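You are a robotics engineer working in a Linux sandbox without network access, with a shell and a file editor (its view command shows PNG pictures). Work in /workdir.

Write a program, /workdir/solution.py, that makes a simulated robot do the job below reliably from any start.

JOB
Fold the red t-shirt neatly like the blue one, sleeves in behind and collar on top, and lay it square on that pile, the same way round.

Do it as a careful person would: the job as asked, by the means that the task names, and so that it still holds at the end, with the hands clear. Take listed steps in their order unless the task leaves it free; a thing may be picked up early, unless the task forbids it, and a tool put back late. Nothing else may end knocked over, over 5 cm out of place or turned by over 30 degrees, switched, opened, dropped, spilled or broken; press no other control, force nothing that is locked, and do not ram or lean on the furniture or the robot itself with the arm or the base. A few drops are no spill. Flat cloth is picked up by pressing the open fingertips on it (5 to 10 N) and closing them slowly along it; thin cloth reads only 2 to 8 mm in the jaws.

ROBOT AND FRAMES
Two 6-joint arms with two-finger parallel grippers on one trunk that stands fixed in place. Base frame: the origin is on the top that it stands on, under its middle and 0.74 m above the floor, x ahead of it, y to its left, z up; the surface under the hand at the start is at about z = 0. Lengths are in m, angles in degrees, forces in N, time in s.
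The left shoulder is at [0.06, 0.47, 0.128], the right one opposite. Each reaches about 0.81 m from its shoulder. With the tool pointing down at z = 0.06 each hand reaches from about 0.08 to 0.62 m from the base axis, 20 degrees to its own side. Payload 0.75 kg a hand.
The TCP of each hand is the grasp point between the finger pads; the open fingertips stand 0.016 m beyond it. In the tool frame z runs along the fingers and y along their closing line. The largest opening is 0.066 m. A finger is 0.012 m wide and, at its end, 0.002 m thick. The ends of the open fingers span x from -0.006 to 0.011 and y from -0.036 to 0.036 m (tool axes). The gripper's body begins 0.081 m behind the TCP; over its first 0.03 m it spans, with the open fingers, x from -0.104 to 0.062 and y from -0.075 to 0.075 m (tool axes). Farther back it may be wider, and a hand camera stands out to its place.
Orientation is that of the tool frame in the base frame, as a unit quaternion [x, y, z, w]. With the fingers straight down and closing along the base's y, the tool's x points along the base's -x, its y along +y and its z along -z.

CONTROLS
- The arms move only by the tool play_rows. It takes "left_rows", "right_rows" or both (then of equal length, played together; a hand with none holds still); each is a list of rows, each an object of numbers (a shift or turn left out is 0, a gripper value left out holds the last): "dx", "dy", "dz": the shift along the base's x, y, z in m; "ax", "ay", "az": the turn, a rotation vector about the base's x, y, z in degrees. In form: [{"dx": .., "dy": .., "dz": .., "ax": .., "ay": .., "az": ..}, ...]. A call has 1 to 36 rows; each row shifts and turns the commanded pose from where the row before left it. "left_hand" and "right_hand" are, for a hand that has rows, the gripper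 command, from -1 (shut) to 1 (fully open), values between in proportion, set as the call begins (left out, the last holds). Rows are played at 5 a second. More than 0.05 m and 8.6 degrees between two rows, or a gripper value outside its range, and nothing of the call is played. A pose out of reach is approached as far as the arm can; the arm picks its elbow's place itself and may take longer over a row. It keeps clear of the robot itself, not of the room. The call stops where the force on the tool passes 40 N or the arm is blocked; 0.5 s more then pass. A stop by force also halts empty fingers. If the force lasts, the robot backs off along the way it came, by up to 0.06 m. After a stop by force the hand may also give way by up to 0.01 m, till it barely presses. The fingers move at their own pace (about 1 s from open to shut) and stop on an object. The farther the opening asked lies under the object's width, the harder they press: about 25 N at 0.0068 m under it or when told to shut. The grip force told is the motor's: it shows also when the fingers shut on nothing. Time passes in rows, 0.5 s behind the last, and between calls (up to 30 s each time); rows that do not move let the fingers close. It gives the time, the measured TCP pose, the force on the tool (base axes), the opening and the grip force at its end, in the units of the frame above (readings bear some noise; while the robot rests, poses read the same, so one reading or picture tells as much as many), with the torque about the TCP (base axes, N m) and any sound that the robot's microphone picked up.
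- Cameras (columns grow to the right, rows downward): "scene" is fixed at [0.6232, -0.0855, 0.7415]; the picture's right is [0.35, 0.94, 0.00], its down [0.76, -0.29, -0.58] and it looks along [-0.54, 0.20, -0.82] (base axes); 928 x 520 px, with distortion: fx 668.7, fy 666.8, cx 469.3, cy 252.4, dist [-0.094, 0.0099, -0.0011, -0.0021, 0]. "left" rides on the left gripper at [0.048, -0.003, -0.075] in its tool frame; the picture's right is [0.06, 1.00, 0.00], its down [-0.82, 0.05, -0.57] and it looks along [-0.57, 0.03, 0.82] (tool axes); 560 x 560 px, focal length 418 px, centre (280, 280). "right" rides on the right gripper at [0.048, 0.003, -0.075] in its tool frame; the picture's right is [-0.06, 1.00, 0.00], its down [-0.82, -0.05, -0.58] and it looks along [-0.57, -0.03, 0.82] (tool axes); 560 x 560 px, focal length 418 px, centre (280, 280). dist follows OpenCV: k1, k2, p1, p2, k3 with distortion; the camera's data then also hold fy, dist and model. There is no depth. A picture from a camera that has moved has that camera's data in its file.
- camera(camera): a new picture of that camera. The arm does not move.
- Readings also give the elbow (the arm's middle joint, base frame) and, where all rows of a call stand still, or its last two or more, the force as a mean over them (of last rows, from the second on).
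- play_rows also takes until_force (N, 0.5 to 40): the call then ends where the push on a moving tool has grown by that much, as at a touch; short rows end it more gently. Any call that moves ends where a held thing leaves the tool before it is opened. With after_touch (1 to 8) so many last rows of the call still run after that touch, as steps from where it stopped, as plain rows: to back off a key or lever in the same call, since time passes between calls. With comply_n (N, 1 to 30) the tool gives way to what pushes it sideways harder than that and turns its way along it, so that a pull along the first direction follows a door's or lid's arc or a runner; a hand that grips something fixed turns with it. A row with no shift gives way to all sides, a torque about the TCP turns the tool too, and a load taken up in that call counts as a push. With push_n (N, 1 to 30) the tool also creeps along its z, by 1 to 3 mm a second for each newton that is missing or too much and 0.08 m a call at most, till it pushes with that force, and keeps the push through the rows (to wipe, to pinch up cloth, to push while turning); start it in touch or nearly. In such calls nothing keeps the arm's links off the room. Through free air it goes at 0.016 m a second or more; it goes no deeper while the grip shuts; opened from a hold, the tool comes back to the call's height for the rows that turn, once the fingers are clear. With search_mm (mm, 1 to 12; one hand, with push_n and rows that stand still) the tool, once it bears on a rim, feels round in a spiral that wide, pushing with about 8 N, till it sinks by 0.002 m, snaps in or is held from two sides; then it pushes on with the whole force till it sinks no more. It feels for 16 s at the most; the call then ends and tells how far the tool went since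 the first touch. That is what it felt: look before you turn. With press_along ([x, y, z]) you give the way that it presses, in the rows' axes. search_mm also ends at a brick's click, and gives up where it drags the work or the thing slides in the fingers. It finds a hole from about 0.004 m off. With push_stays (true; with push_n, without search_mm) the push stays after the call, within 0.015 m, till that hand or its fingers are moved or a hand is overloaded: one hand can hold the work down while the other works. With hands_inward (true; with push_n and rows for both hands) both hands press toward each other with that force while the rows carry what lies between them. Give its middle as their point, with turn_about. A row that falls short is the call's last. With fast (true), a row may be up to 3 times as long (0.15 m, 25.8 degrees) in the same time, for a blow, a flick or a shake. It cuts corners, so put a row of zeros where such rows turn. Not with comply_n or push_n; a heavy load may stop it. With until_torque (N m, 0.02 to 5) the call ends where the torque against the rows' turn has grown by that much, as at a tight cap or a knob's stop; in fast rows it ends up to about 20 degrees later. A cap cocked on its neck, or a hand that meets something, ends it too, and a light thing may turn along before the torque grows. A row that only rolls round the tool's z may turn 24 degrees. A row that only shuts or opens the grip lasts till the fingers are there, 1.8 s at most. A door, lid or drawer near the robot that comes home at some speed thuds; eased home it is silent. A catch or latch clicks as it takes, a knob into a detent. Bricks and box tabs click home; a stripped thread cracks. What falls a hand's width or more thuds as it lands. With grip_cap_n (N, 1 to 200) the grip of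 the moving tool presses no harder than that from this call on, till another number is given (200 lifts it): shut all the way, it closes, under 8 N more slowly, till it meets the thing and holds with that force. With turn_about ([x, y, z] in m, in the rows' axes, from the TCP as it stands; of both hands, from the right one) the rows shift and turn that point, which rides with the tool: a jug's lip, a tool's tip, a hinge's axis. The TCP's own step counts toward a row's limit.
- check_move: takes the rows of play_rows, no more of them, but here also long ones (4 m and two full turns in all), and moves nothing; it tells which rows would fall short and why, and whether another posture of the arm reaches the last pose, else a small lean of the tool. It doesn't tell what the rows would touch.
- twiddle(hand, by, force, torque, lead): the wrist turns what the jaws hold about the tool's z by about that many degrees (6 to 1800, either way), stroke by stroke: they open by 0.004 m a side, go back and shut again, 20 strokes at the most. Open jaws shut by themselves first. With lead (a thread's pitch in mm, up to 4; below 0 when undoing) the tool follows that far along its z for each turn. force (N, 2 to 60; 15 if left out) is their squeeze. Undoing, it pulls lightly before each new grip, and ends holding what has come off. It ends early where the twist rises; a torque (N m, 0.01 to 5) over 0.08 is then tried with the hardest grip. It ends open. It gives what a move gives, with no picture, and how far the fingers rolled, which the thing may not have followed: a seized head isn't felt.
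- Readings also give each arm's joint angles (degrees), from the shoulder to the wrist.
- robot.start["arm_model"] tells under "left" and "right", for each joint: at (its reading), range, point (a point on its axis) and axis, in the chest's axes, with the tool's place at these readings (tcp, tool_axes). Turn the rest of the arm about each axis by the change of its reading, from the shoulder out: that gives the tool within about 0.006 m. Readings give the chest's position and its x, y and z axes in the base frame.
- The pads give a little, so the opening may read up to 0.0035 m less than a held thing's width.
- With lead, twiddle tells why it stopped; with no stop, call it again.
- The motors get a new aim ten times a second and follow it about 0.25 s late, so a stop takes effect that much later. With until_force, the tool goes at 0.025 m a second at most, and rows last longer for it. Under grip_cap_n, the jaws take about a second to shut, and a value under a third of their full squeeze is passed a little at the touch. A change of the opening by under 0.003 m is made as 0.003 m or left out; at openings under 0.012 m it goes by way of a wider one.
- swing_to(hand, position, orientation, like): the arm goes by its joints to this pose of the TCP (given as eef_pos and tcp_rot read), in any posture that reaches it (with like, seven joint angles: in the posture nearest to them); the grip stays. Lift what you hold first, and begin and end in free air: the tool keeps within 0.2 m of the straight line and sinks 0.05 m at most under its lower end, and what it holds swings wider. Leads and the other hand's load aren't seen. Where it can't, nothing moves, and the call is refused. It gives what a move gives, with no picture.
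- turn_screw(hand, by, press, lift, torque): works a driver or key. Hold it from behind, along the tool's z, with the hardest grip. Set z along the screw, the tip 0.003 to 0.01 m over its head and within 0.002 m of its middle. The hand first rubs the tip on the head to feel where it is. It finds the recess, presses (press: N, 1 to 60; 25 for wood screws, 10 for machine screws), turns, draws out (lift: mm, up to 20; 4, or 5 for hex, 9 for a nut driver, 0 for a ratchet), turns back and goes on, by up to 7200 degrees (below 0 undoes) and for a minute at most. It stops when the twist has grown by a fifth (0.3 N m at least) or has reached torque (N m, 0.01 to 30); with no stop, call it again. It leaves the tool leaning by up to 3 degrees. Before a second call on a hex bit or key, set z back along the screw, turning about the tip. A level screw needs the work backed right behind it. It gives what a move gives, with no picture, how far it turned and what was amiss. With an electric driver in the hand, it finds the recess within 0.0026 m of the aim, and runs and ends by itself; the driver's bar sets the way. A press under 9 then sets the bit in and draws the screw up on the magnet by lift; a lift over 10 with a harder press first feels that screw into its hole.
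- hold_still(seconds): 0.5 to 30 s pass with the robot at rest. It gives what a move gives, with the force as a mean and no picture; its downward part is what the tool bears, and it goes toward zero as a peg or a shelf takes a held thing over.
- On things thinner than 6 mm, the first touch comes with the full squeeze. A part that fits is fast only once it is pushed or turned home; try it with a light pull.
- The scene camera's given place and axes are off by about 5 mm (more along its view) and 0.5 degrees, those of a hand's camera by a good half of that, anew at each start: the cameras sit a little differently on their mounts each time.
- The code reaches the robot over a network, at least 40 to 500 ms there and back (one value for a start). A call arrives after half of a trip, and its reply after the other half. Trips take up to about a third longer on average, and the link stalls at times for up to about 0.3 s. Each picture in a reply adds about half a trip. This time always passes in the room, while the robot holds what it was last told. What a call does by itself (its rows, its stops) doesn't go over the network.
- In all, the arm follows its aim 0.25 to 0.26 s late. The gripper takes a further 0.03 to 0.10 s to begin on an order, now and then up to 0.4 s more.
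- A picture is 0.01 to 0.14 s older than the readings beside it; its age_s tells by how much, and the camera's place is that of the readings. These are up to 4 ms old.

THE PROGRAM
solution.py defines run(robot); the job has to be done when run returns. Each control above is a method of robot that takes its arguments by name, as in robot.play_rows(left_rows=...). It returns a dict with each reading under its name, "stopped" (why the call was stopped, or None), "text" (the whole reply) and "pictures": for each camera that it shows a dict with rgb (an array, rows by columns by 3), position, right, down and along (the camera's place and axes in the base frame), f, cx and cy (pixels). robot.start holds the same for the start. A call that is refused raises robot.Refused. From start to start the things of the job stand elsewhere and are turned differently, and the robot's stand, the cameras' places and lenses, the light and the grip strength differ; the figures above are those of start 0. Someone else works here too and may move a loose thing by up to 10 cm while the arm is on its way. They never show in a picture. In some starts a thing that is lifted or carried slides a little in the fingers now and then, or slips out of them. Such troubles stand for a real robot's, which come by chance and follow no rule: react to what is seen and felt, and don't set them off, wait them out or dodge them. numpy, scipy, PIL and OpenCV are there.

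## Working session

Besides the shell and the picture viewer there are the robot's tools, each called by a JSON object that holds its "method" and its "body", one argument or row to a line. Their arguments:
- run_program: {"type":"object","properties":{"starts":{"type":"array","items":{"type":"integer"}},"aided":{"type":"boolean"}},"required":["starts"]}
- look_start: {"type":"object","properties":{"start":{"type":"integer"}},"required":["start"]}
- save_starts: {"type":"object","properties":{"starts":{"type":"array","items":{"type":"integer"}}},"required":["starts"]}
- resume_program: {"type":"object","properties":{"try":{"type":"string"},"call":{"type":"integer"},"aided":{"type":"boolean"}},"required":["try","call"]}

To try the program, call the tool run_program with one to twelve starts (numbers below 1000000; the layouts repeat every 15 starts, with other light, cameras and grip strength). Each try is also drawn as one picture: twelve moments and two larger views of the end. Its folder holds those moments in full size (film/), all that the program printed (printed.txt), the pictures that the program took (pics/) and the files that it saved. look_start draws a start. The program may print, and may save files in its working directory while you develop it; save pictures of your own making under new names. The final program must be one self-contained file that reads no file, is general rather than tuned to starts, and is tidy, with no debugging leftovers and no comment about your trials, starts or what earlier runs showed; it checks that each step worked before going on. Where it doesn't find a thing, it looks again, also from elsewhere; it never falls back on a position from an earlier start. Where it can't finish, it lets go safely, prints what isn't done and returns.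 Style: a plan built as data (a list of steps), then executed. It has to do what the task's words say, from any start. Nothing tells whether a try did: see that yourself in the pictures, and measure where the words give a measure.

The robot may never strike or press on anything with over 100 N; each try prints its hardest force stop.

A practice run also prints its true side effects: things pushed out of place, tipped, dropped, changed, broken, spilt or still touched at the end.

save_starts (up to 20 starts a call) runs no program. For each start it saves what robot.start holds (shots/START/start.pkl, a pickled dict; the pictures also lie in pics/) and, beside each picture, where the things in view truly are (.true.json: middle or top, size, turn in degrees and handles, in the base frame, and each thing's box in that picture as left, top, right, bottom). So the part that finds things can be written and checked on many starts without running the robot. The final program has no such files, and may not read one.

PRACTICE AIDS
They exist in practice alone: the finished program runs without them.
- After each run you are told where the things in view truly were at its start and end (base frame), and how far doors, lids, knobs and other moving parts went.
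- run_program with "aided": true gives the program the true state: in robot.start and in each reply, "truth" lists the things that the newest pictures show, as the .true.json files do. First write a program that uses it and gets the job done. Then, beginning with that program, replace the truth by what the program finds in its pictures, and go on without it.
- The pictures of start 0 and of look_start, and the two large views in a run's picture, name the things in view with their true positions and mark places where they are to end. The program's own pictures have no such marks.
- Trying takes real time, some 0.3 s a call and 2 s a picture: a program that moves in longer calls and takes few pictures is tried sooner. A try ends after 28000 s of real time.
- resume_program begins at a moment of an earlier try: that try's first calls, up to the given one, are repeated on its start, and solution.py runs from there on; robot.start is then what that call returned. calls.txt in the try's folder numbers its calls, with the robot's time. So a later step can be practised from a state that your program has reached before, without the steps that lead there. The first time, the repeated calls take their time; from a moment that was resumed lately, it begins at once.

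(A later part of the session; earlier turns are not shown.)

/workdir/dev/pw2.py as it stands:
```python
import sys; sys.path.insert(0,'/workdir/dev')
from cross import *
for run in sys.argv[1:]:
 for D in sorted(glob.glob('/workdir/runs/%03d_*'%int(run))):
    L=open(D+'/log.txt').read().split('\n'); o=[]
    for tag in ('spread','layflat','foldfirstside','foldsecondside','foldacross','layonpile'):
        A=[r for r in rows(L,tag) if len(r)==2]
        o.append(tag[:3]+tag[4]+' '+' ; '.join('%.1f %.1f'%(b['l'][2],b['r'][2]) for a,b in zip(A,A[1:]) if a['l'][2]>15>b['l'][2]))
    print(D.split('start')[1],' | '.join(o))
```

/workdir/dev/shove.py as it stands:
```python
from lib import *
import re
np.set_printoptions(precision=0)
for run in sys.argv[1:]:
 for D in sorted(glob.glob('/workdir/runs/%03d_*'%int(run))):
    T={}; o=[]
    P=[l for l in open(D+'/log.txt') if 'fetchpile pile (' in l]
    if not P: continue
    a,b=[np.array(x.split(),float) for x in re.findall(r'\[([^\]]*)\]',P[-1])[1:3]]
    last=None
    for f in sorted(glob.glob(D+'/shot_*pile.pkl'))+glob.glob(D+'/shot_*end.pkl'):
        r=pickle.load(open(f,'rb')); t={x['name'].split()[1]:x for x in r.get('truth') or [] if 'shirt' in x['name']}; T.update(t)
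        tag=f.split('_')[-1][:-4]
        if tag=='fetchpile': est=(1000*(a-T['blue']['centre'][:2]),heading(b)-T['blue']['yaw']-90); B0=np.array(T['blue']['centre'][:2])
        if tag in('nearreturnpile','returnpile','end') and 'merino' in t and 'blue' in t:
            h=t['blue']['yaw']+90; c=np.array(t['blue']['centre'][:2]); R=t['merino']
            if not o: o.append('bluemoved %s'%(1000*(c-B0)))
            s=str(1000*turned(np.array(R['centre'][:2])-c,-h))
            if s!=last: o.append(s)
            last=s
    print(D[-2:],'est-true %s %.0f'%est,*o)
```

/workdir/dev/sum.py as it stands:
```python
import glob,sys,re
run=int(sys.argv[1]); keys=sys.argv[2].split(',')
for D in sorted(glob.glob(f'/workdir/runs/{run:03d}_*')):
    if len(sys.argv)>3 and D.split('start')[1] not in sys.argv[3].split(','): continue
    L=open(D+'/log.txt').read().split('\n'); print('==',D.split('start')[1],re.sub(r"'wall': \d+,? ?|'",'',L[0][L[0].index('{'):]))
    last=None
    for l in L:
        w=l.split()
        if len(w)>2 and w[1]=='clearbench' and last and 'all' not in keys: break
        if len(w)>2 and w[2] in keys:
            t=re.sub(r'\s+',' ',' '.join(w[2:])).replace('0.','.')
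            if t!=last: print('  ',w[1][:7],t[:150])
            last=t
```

View /workdir/pics/m.png

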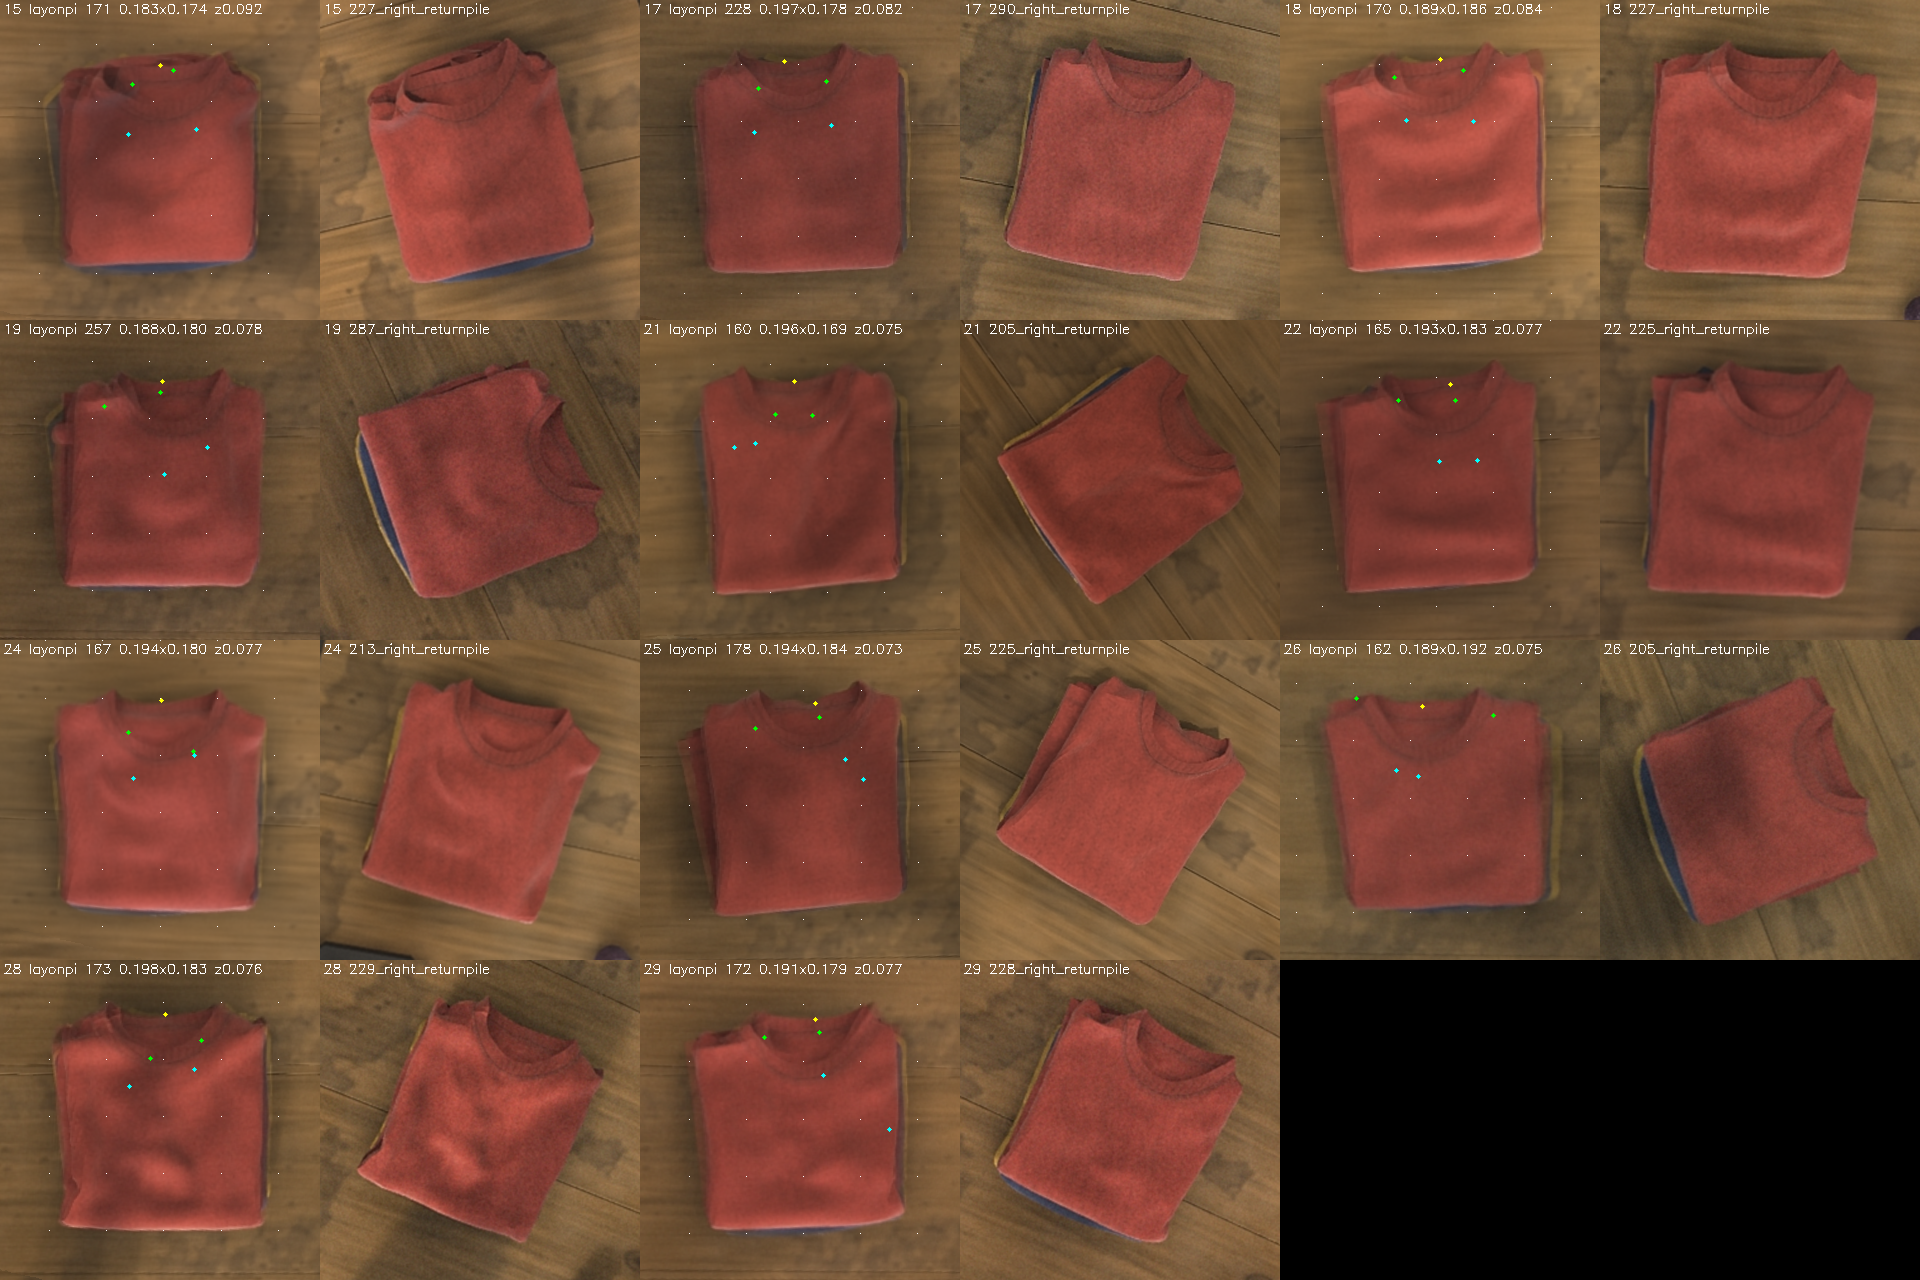

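```bash
cd /workdir; cp -r src src_v6; python3 dev/sum.py 020 hem,front,side1,neat,SETBACK,tips,all 41 26 2>&1 | cut -c1-170; python3 dev/pw2.py 020; cd dev; python3 shove.py 20 2>&1 | tail -40; python3 top.py 5 380 .24 20:41,26:layflat@-1,foldfirstside@-1,foldsecondside@-1,foldacross@-1,slideaside@-1
```

```text
== 41 {deep0: 0.02, op0: 0.056, quick: 1}
   spread tips as found .198 .027
   spread hem [.465 .137] [ 1. -.002] .002 .290 (([.06 .998] .004) ([ .024 -1. ] .002)) .086
   layflat hem [.119 .125] [-1. -.017] .004 .284 (([ .011 -1. ] .005) ([-.024 1. ] .005)) .114
   layflat front skew -.011 (.037 .031)
   foldfir hem [.119 .122] [-1. -.017] .003 .285 (([ .011 -1. ] .005) ([-.024 1. ] .005)) .114
   foldfir side1 [.211 .118] [-1. -.017] .002 waist .071 neck .098 taper -.013
   foldsec neat [.308 .115] 89.955 (.388 .182) fill .905
   turnlen neat [.317 .073] 178.500 (.386 .196) fill .873
   foldacr neat [.413 .075] .070 (.196 .204) fill .862
   slideas neat [.413 .075] -.390 (.196 .204) fill .861
   slideas neat [.538 .072] -1.413 (.197 .209) fill .852
   slideas SETBACK the folded shirt is not as wide as the pile
   slideas neat [.538 .072] -1.413 (.197 .209) fill .852
   slideas SETBACK the folded shirt is not as wide as the pile
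   spread tips anyhow .201 .036
   spread hem [.34 .097] [.999 .032] .059 .207 (([-.764 .646] .011) ([ .45 -.893] .009)) .048
   spread SETBACK the hem does not lie straight
   spread tips drawn out .290 .048
   spread hem [.392 .12 ] [ .724 -.69 ] .077 .304 (([.547 .837] .025) ([-.997 .076] .176)) .038
   spread SETBACK the hem does not lie straight
   spread tips drawn by a tip .360 .038
   spread hem [.43 .153] [.966 .258] .128 .210 (([.562 .827] .027) ([ .232 -.973] .043)) .072
   spread SETBACK the hem does not lie straight
   spread tips stretched .340 .072
   spread SETBACK a pinch caught no cloth
   spread tips stretched .321 .072
   spread hem [.45 .209] [ .991 -.132] .074 .280 (([.522 .853] .003) ([ .063 -.998] .073)) .077
   spread SETBACK the hem does not lie straight
   spread tips stretched .316 .076
   spread hem [.422 .103] [ 1. -.017] .039 .241 (([-.368 .93 ] .039) ([ .375 -.927] .036)) .063
   spread SETBACK the hem does not lie straight
   spread tips stretched .293 .062
   spread hem [.376 .096] [ .837 -.547] .048 .268 (([.511 .86 ] .113) ([ .288 -.958] .115)) .036
   spread SETBACK the hem does not lie straight
   spread tips drawn by a tip .321 .036
   spread hem [.354 .095] [ .721 -.693] .088 .324 (([.694 .72 ] .080) ([-.967 -.254] .044)) .044
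   spread SETBACK the hem does not lie straight
   spread tips drawn by a tip .305 .044
15 spra 3.6 6.5 | layl 3.6 6.1 | folf 6.8 4.0 | fols 4.2 4.0 | fola 3.4 5.5 | layn 7.0 6.5
17 spra 2.9 3.5 ; 2.9 2.9 | layl 3.2 3.0 | folf 3.7 3.8 | fols 2.4 4.3 | fola 3.7 3.8 | layn 6.6 6.4
18 spra 3.5 5.3 | layl 3.5 3.2 | folf 4.5 3.5 | fols 2.7 4.0 | fola 6.3 6.5 | layn 6.3 7.0
19 spra 2.9 3.2 ; 2.2 1.5 | layl 3.3 2.9 | folf 4.6 3.7 | fols 3.0 6.5 | fola 3.4 4.3 | layn 5.8 5.6
21 spra 3.3 2.4 | layl 3.6 3.0 | folf 3.6 4.2 | fols 6.9 3.0 | fola 6.0 4.5 | layn 6.3 6.3
22 spra 3.3 4.5 | layl 3.3 3.2 | folf 4.4 5.0 | fols 2.7 3.6 | fola 3.0 4.4 | layn 6.7 6.0
24 spra 3.2 1.5 | layl 3.0 3.0 | folf 4.2 4.4 | fols 4.7 3.6 | fola 6.7 3.6 | layn 5.9 7.8
25 spra 3.5 3.0 | layl 3.2 3.0 | folf 3.5 4.0 | fols 3.2 4.5 | fola 3.0 7.5 | layn 6.5 5.3
26 spra 4.2 3.3 | layl 3.7 2.4 | folf 4.0 4.4 | fols 2.4 2.4 | fola 7.0 4.0 | layn 5.5 7.0
28 spra 3.7 2.9 | layl 3.1 3.0 | folf 3.8 3.7 | fols 2.5 4.4 | fola 7.9 3.1 | layn 6.6 5.9
29 spra 3.4 4.7 | layl 3.7 3.7 | folf 4.0 4.3 | fols 2.5 3.4 | fola 3.7 7.7 | layn 6.8 6.2
41 spra 3.1 2.8 ; 3.1 1.5 ; 0.0 3.4 ; 3.4 3.4 ; 3.4 3.1 | layl 3.4 4.0 | folf 4.0 3.1 | fols 3.4 3.1 | fola 3.7 6.5 | layn 
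15 est-true [-3. -3.] -0 bluemoved [-4. -1.] [1. 4.] [6. 5.] [6. 3.] [6. 1.] [ 6. -1.]
17 est-true [-5. -2.] 0 bluemoved [0. 0.] [-5.  8.] [-2.  9.] [-2.  4.] [-1.  0.] [-1. -1.]
18 est-true [-5.  1.] 1 bluemoved [0. 0.] [-1.  6.] [0. 7.] [1. 4.] [1. 2.] [2. 2.]
19 est-true [-3.  1.] -0 bluemoved [-3.  0.] [-4.  2.] [-1.  3.] [-1. -0.] [-1. -1.]
21 est-true [ 0. -3.] 1 bluemoved [0. 0.] [-5.  4.] [-2.  5.] [-3.  5.] [-2.  2.]
22 est-true [2. 2.] 0 bluemoved [0. 0.] [-4.  3.] [-1.  4.] [0. 0.] [ 0. -6.] [ 0. -7.]
24 est-true [-3. -1.] 1 bluemoved [-1.  0.] [-2.  5.] [-1.  6.] [-0.  3.] [-1.  2.]
25 est-true [-5.  2.] -1 bluemoved [0. 0.] [-1.  7.] [2. 7.] [1. 0.] [ 1. -2.]
26 est-true [ 0. -2.] 0 bluemoved [0. 0.] [-2.  7.] [3. 7.] [3. 4.]
28 est-true [-2.  1.] -0 bluemoved [0. 0.] [-7.  8.] [-4. 10.] [-4.  8.] [-3.  7.] [-4.  6.]
29 est-true [-1.  2.] 0 bluemoved [-1.  0.] [2. 6.] [7. 6.] [7. 3.] [ 9. -3.] [ 8. -3.]
```

View /workdir/pics/m.png

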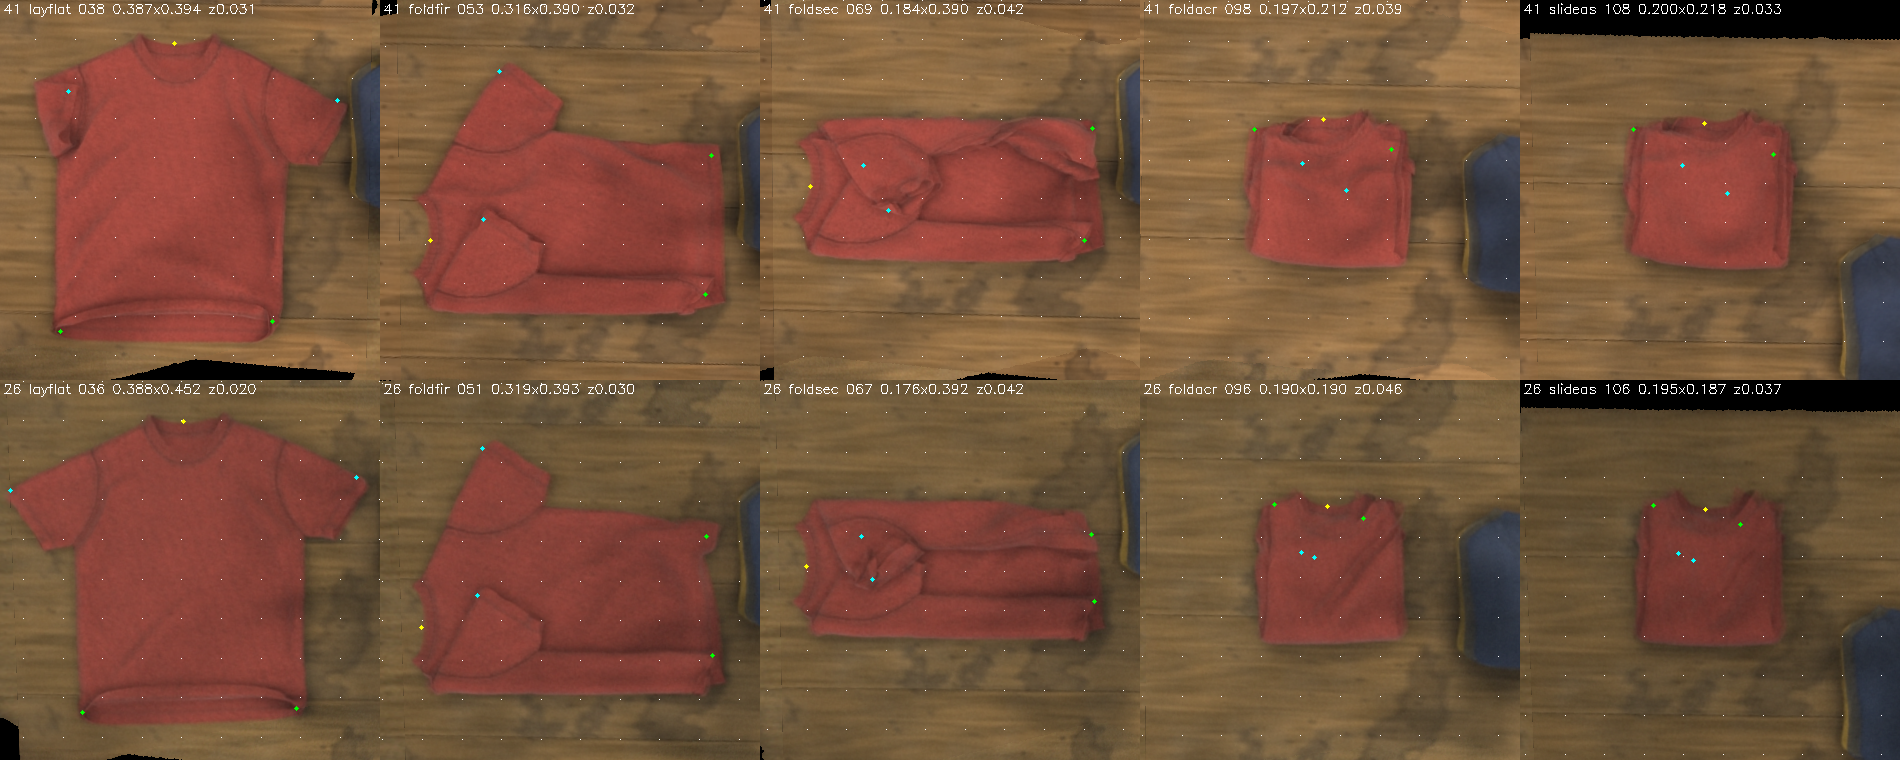

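```bash
cd /workdir; grep -h -E "side1|neat" /dev/null; for s in 15 17 18 19 21 22 24 25 26 28 29 41; do echo -n "$s "; grep -h "side1" runs/020_start$s/log.txt | tail -1 | sed 's/.*waist/waist/' | tr '\n' ' '; grep -h " neat" runs/020_start$s/log.txt | sed -E 's/.*\] (\w{5}).*\((.*)\) fill (.*)/\2/' | uniq | tr '\n' '|'; echo; done; cd dev;  python3 top.py 6 320 .23 20::foldfirstside@-1,foldsecondside@-1
```

```text
15 waist 0.072 neck 0.092 taper -0.094 0.379 0.171|0.383 0.173|0.176 0.168|0.182 0.170|0.180 0.171|0.182 0.174|
17 waist 0.081 neck 0.083 taper -0.013 0.394 0.172|0.398 0.170|0.198 0.178|0.200 0.178|0.201 0.180|0.196 0.178|
18 waist 0.085 neck 0.090 taper -0.017 0.388 0.172|0.392 0.171|0.189 0.175|0.195 0.176|0.193 0.176|0.190 0.184|
19 waist 0.079 neck 0.085 taper -0.044 0.389 0.168|0.390 0.166|0.197 0.173|0.197 0.172|0.194 0.173|0.195 0.174|0.190 0.182|
21 waist 0.090 neck 0.079 taper -0.004 0.380 0.172|0.392 0.171|0.200 0.166|0.200 0.167|0.206 0.168|0.205 0.168|0.198 0.170|
22 waist 0.086 neck 0.090 taper -0.000 0.382 0.170|0.389 0.168|0.192 0.171|0.198 0.167|0.198 0.166|0.192 0.180|
24 waist 0.083 neck 0.086 taper -0.074 0.385 0.178|0.381 0.178|0.194 0.176|0.190 0.173|0.191 0.174|0.194 0.181|
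25 waist 0.085 neck 0.089 taper 0.022 0.390 0.169|0.394 0.170|0.186 0.168|0.196 0.168|0.193 0.184|
26 waist 0.078 neck 0.090 taper -0.159 0.390 0.175|0.388 0.175|0.190 0.184|0.190 0.185|0.194 0.182|0.192 0.182|0.189 0.190|
28 waist 0.079 neck 0.093 taper -0.067 0.393 0.180|0.398 0.179|0.198 0.183|0.202 0.183|0.204 0.184|0.198 0.182|
29 waist 0.090 neck 0.097 taper -0.017 0.384 0.174|0.390 0.176|0.177 0.176|0.181 0.174|0.180 0.175|0.192 0.180|
41 waist 0.071 neck 0.098 taper -0.013 0.388 0.182|0.386 0.196|0.196 0.204|0.197 0.209|
```

View /workdir/pics/m.png

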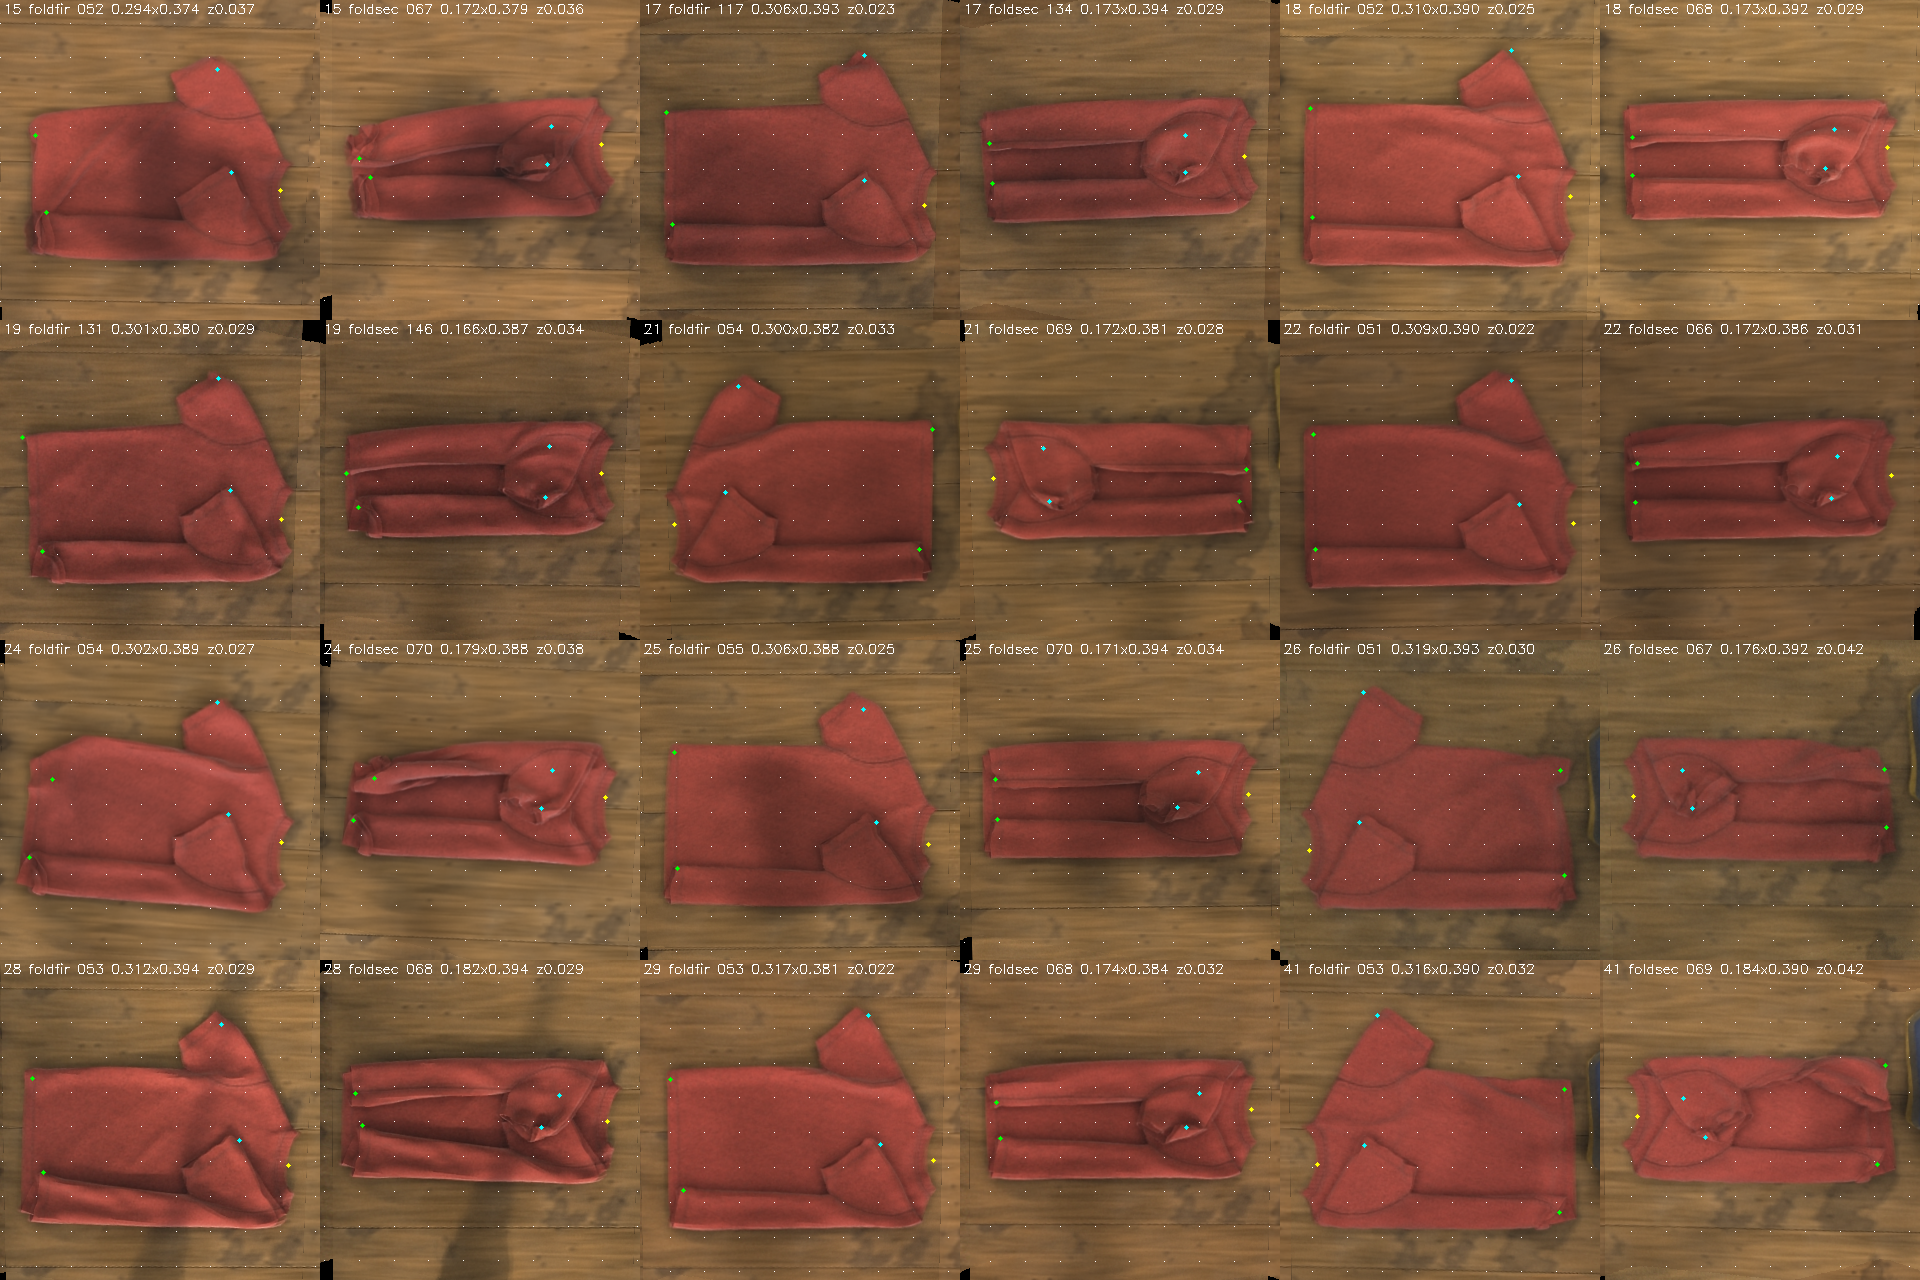

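```bash
cd /workdir/dev;  python3 top.py 6 320 .25 20::spread@-1,layflat@-1
```

```text
(no output)
```

View /workdir/pics/m.png

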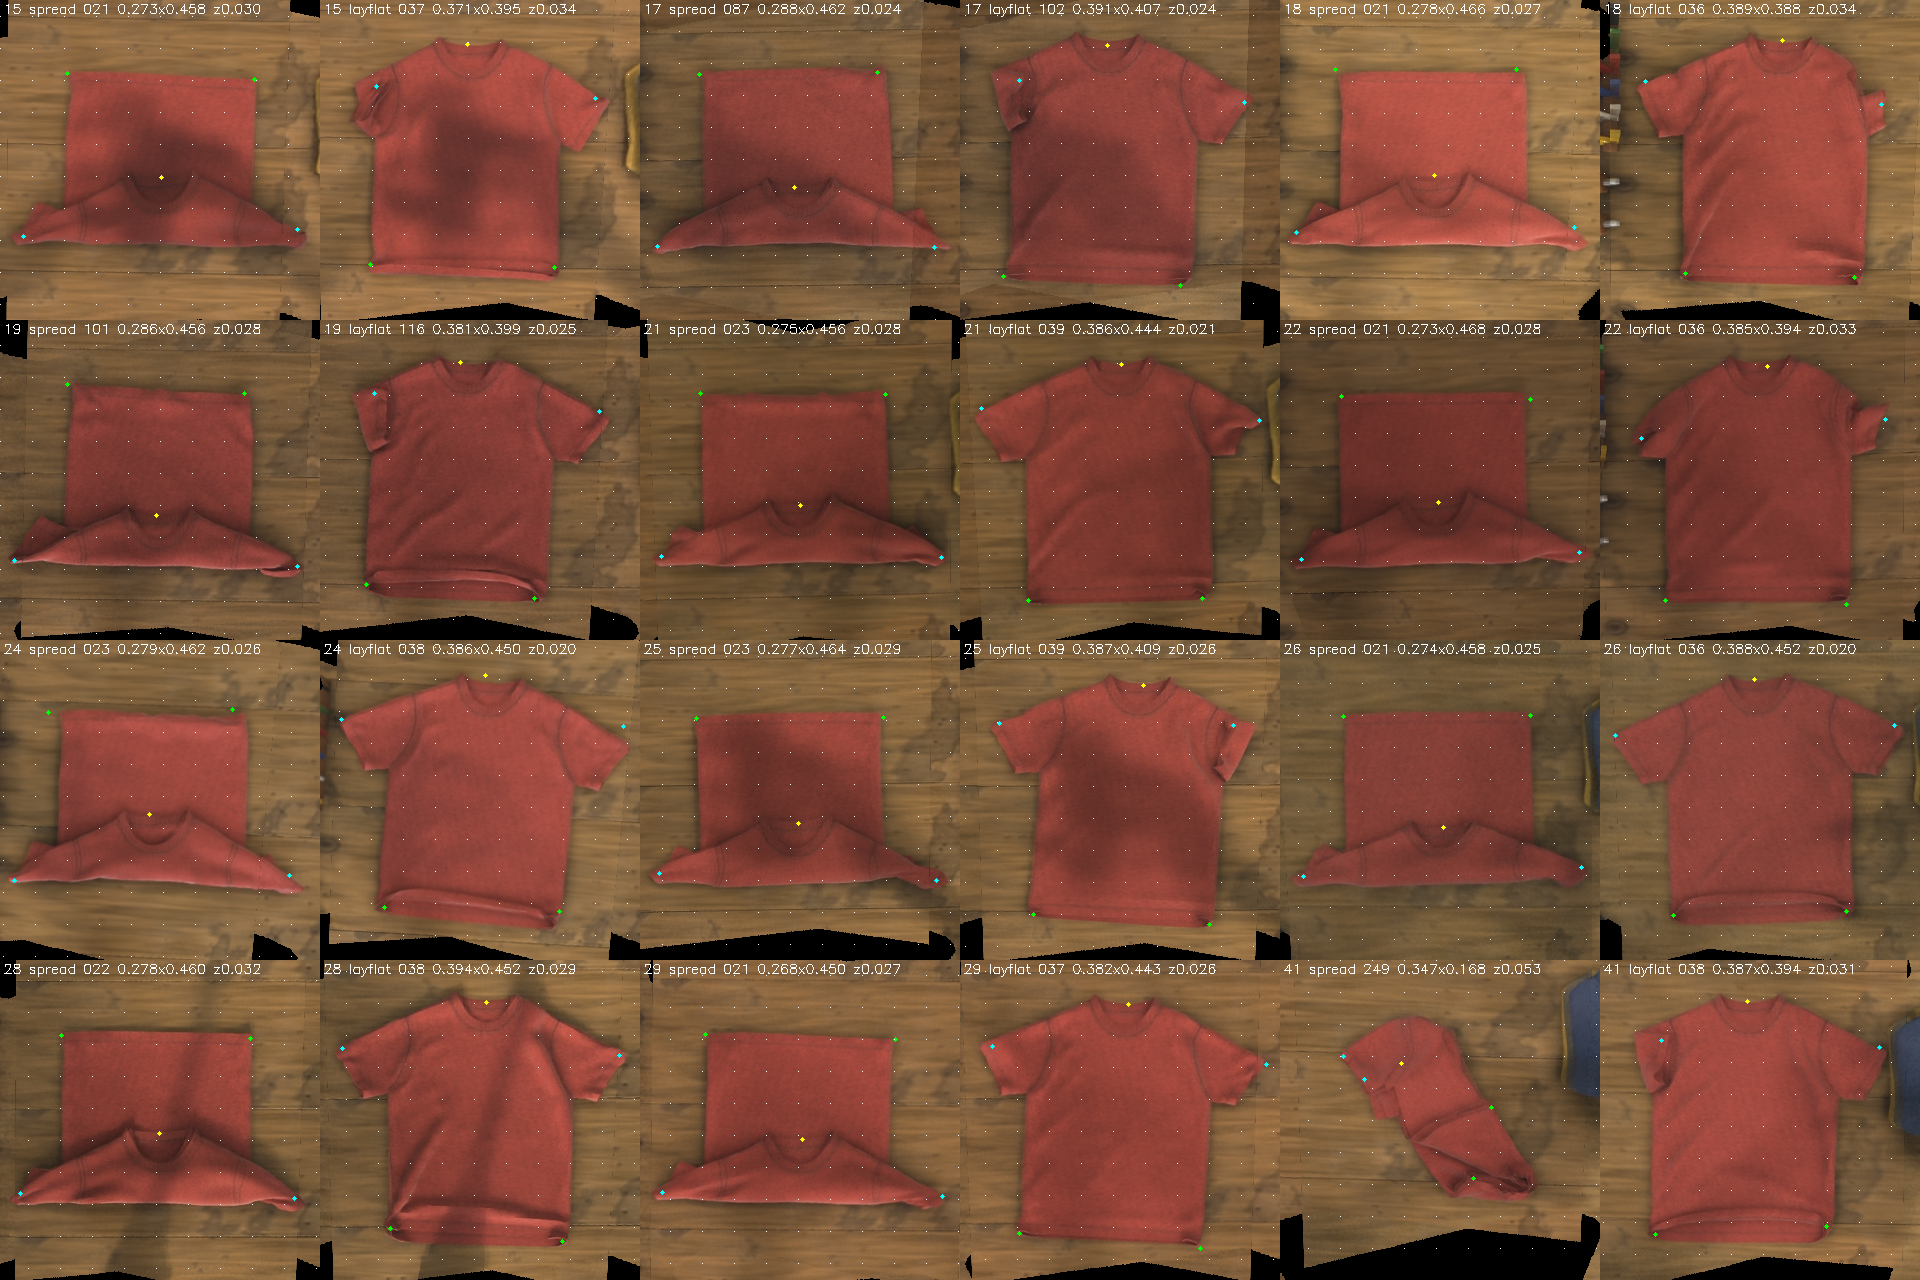

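```bash
cd /workdir; for f in runs/0*/log.txt; do head -1 $f | grep -E "slack0|in0|op0|deep0|layflat" | sed "s|^|$f |" | cut -c1-200; done; grep layflat runs/020_start24/log.txt | grep '#' | cut -c1-230; grep layflat runs/020_start25/log.txt | grep '#' | cut -c1-230
```

```text
runs/011_start25/log.txt [0] start start 25 {'wall': 3200, 'slack0': 0.0}
runs/011_start26/log.txt [0] start start 26 {'wall': 3200, 'slack0': 0.0}
runs/011_start27/log.txt [0] start start 27 {'wall': 3200, 'slack': 0.012, 'slack0': 0.0}
runs/017_start16/log.txt [0] start start 16 {'wall': 3000, 'lax': 1, 'slack0': -0.006}
runs/017_start18/log.txt [0] start start 18 {'wall': 3000, 'lax': 1, 'slack0': -0.006, 'arch': 0.85}
runs/017_start19/log.txt [0] start start 19 {'wall': 3000, 'lax': 1, 'slack0': -0.006}
runs/017_start22/log.txt [0] start start 22 {'wall': 3000, 'lax': 1, 'slack0': -0.006, 'least': 0.04}
runs/017_start25/log.txt [0] start start 25 {'wall': 3000, 'lax': 1, 'slack0': -0.006, 'arch': 0.85}
runs/017_start27/log.txt [0] start start 27 {'wall': 3000, 'lax': 1, 'slack0': -0.006}
runs/020_start15/log.txt [0] start start 15 {'wall': 3700, 'deep0': 0.02, 'op0': 0.056}
runs/020_start41/log.txt [0] start start 41 {'wall': 3700, 'deep0': 0.02, 'op0': 0.056, 'quick': 1}
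[133] layflat #25 t43 l [0.477 0.069 0.158] [-92   2 -13] e [2 4 0] F [-7  6 -3] w48.1 r [ 0.46  -0.195  0.165] [84 -2 14] e [-7  0  0] F [-6 -2 -2] w48.1 
[135] layflat #26 t44 l [0.472 0.067 0.063] [-94  -1  -9] e [-3  2  5] F [1 0 2] w48.1 r [ 0.47  -0.196  0.072] [84  1 16] e [0 0 8] F [0 1 2] w48.1 
[139] layflat #29 t46 l [0.473 0.066 0.005] [-95  -2  -8] e [-1  1 -3] F [-1  3  2] w48.1 r [ 0.472 -0.197  0.01 ] [82  0 16] e [ 2  0 -3] F [1 1 2] w48.1 
[146] layflat #30 t47 l [ 0.475  0.064 -0.   ] [-95  -1  -9] e [ 1 -2 -5] F [1 0 4] w48.1 r [ 0.472 -0.196  0.006] [82  0 16] e [ 0  0 -4] F [-1 -1  8] w48.3 
[152] layflat #31 t48 l [ 0.475  0.064 -0.   ] [-95  -1  -9] e [0 0 0] F [0 2 7] w47.9 r [ 0.472 -0.196  0.006] [82  0 16] e [0 0 0] F [-1 -1  8] w48.3 
[171] layflat #32 t51 l [0.47  0.058 0.   ] [-95  -2 -10] e [-4 -5  1] F [ 2 -4 10] w3.0 r [ 0.473 -0.195  0.007] [82  1 16] e [1 2 1] F [0 1 8] w3.0 
[226] layflat #33 t55 l [0.556 0.067 0.368] [-92  40 -39] e [  2  -2 -13] F [-6  5 -4] w2.9 r [ 0.548 -0.189  0.382] [86 34 32] e [  0   1 -13] F [-6 -3 -6] w2.9 
[303] layflat #34 t59 l [0.169 0.066 0.024] [-94  33 -11] e [ 4  4 11] F [0 0 1] w2.9 r [ 0.143 -0.192  0.019] [84 28 11] e [ 0 -2 16] F [0 0 0] w2.9 
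[320] layflat #35 t60 l [0.17  0.067 0.023] [-94  34 -11] e [ 1  1 -1] F [0 0 1] w19.8 r [ 0.144 -0.193  0.018] [84 29 11] e [ 1 -1 -1] F [ 0 -1  2] w19.8 
[337] layflat #36 t61 l [0.115 0.072 0.089] [-94  22  -9] e [ -7   3 -12] F [ 0 -1 -2] w19.8 r [ 0.093 -0.196  0.09 ] [85 28 10] e [ 1 -3 -8] F [ 1  0 -2] w19.8 
[351] layflat #37 t65 l [0.249 0.09  0.473] [ 79   6 -66] e [ 6 -6  6] F [-2  2 -4] w65.9 r [ 0.263 -0.11   0.482] [-92   4  60] e [ 1  3 -5] F [-3 -2 -5] w65.9 
[354] layflat #39 truth {'corners': [[0.128, -0.196, 0.013], [0.426, -0.293, 0.003], [0.437, 0.148, 0.009], [0.138, 0.075, 0.013]], 'top_z': 0.02, 'own_corners': [[0.144, 0.08, 0.02], [0.137, -0.194, 0.019], [0.426, -0.293, 0.003]
[203] layflat #25 t56 l [0.444 0.081 0.165] [-91   0  -9] e [-1  4  3] F [-7  6 -3] w48.0 r [ 0.445 -0.18   0.159] [90 -2  9] e [-1 -2  0] F [-4 -4 -1] w47.8 
[205] layflat #26 t58 l [0.444 0.077 0.056] [-93   1 -11] e [-1  1 -6] F [ 4 -4 -1] w48.0 r [ 0.446 -0.176  0.062] [91  0 11] e [1 2 4] F [1 0 2] w47.8 
[209] layflat #29 t59 l [0.447 0.075 0.021] [-93   2 -12] e [ 1 -1 10] F [0 0 2] w48.0 r [ 0.443 -0.177  0.007] [92  0 11] e [-2  0 -1] F [0 0 2] w47.8 
[221] layflat #30 t61 l [0.447 0.075 0.011] [-93   2 -12] e [  0   0 -10] F [ 1 -1  2] w48.0 r [ 0.444 -0.176  0.002] [92  0 11] e [ 1  1 -5] F [ 0 -1  8] w48.0 
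[237] layflat #31 t62 l [0.446 0.075 0.002] [-93   2 -12] e [-1  0 -9] F [1 0 2] w48.0 r [ 0.444 -0.176  0.002] [92  0 12] e [0 0 0] F [0 0 8] w48.0 
[255] layflat #32 t63 l [0.448 0.073 0.001] [-93   3 -12] e [ 1 -2 -2] F [0 0 8] w48.3 r [ 0.444 -0.176  0.002] [92  0 12] e [0 0 0] F [0 0 8] w48.0 
[279] layflat #33 t65 l [0.443 0.067 0.001] [-94   3 -13] e [-5 -6  1] F [ 0 -1  9] w3.2 r [ 0.442 -0.176  0.002] [91 -1 12] e [-2  1  0] F [-2 -2  9] w3.0 
[344] layflat #34 t69 l [0.549 0.075 0.378] [-91  41 -39] e [  1  -1 -15] F [-7  5 -5] w2.7 r [ 0.554 -0.175  0.372] [90 34 29] e [  2   2 -14] F [-6 -3 -4] w3.0 
[396] layflat #35 t73 l [0.149 0.069 0.024] [-95  31 -16] e [ 3  6 10] F [ 0 -1  1] w2.7 r [ 0.153 -0.179  0.023] [92 31 13] e [-1 -4 14] F [0 2 2] w3.0 
[414] layflat #36 t74 l [0.15  0.07  0.023] [-96  32 -16] e [ 1  1 -1] F [ 1 -1  3] w19.8 r [ 0.154 -0.18   0.022] [92 32 13] e [ 2 -1 -1] F [1 1 3] w20.0 
[433] layflat #37 t75 l [0.102 0.075 0.093] [-95  14 -13] e [ -4   2 -11] F [-1 -1 -3] w19.8 r [ 0.107 -0.184  0.095] [92 32 12] e [ 1 -4 -8] F [ 1  0 -3] w20.0 
[440] layflat #38 t79 l [0.259 0.094 0.484] [ 81   9 -67] e [ 3 -8  8] F [-3  2 -4] w66.0 r [ 0.282 -0.111  0.477] [-85   6  60] e [0 9 4] F [-3 -1 -5] w66.0 
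[443] layflat #40 truth {'corners': [[0.128, -0.183, 0.013], [0.44, -0.252, 0.005], [0.444, 0.157, 0.005], [0.143, 0.091, 0.01]], 'top_z': 0.026, 'own_corners': [[0.15, 0.094, 0.018], [0.135, -0.181, 0.02], [0.446, -0.219, 0.016],
```

```bash
cd /workdir/dev;  python3 top.py 8 240 .25 17::layflat@0 18::layflat@0 2>&1 | tail -3; cat top.py
```

```text
# top.py cols size half  RUN:start:tag ...   (tag[@k]: registered top view, k-th occurrence (default first, * all); =pattern: raw picture; ~pattern raw crop round shirt)
from lib import *
cols,size,half=int(sys.argv[1]),int(sys.argv[2]),float(sys.argv[3])
ims=[];lab=[]
def pick(L,k):
    if k=='*': return L
    if '_' in k: a,b=k.split('_'); return L[int(a):int(b)]
    return L[int(k):][:1]
for it in sys.argv[4:]:
  run,ss,tags=it.split(':')
  for s in (ss.split(',') if ss else [d.split('start')[1] for d in sorted(glob.glob(f'/workdir/runs/{int(run):03d}_*'))]):
   D=glob.glob(f'/workdir/runs/{int(run):03d}_*start{s}')[0]
   for tag in tags.split(','):
    tag,k=(tag+'@0').split('@')[:2]
    if tag[0] in '=~':
        for f in pick(sorted(glob.glob(f'{D}/shot_*{tag[1:]}*.pkl')),k):
            v=loadview(f); im=v.rgb
            if tag[0]=='~':
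                n,l,st,ce=cv2.connectedComponentsWithStats(morph(v.red,cv2.MORPH_CLOSE,15).astype(np.uint8))
                if n>1:
                    j=1+st[1:,4].argmax(); h=min(260,max(st[j,2:4])//2+30); c=np.clip(st[j,:2]+st[j,2:4]//2,h,np.array(im.shape[1::-1])-h); im=im[c[1]-h:c[1]+h,c[0]-h:c[0]+h]
            if v.axes[1][2]>.3: im=im[::-1,::-1]
            ims.append(cv2.resize(im,(size,size),interpolation=cv2.INTER_AREA if len(im)>size else cv2.INTER_CUBIC)[::-1,::-1]); lab.append(f'{s} {v.name}')
        continue
    G=[]
    for f in sorted(glob.glob(f'{D}/shot_*_left_{tag}.pkl')):
        g=glob.glob(f'{D}/shot_%03d_right_{tag}.pkl'%(int(f.split('shot_')[1].split('_')[0])+1))
        if g: G.append([f]+g)
    for fs in pick(G,k):
        w=[loadview(f) for f in fs]; register(w); T=w[-1].truth.get('red merino t-shirt'); z=.055 if 'pile' in tag and k!='0' else .008
        S=Shape(w,'red',z); B=S.tightest_box(X); c=B[0]; g=Grid(c-half,c+half,2*half/size)
        A=[v.from_above(('rgb','clear'),g,z) for v in w]
        im=np.ascontiguousarray(sum(a*m[...,None] for a,m in A)/np.maximum(1,sum(m*1. for a,m in A))[...,None])
        if T:
            for q,col in zip(T['own_corners']+[T['neck']],[(0,255,0)]*2+[(0,255,255)]*2+[(255,255,0)]): dot(im,g,q,col)
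        for x in np.arange(0,.7,.05):
            for y in np.arange(-.8,.5,.05): dot(im,g,(x,y),(255,255,255),0)
        ims.append(im); lab.append(f'{s} {tag[:7]} {w[0].name[:3]} %.3fx%.3f'%B[2:]+(' z%.3f'%T['top_z'] if T else ''))
show(ims,cols,lab)
```

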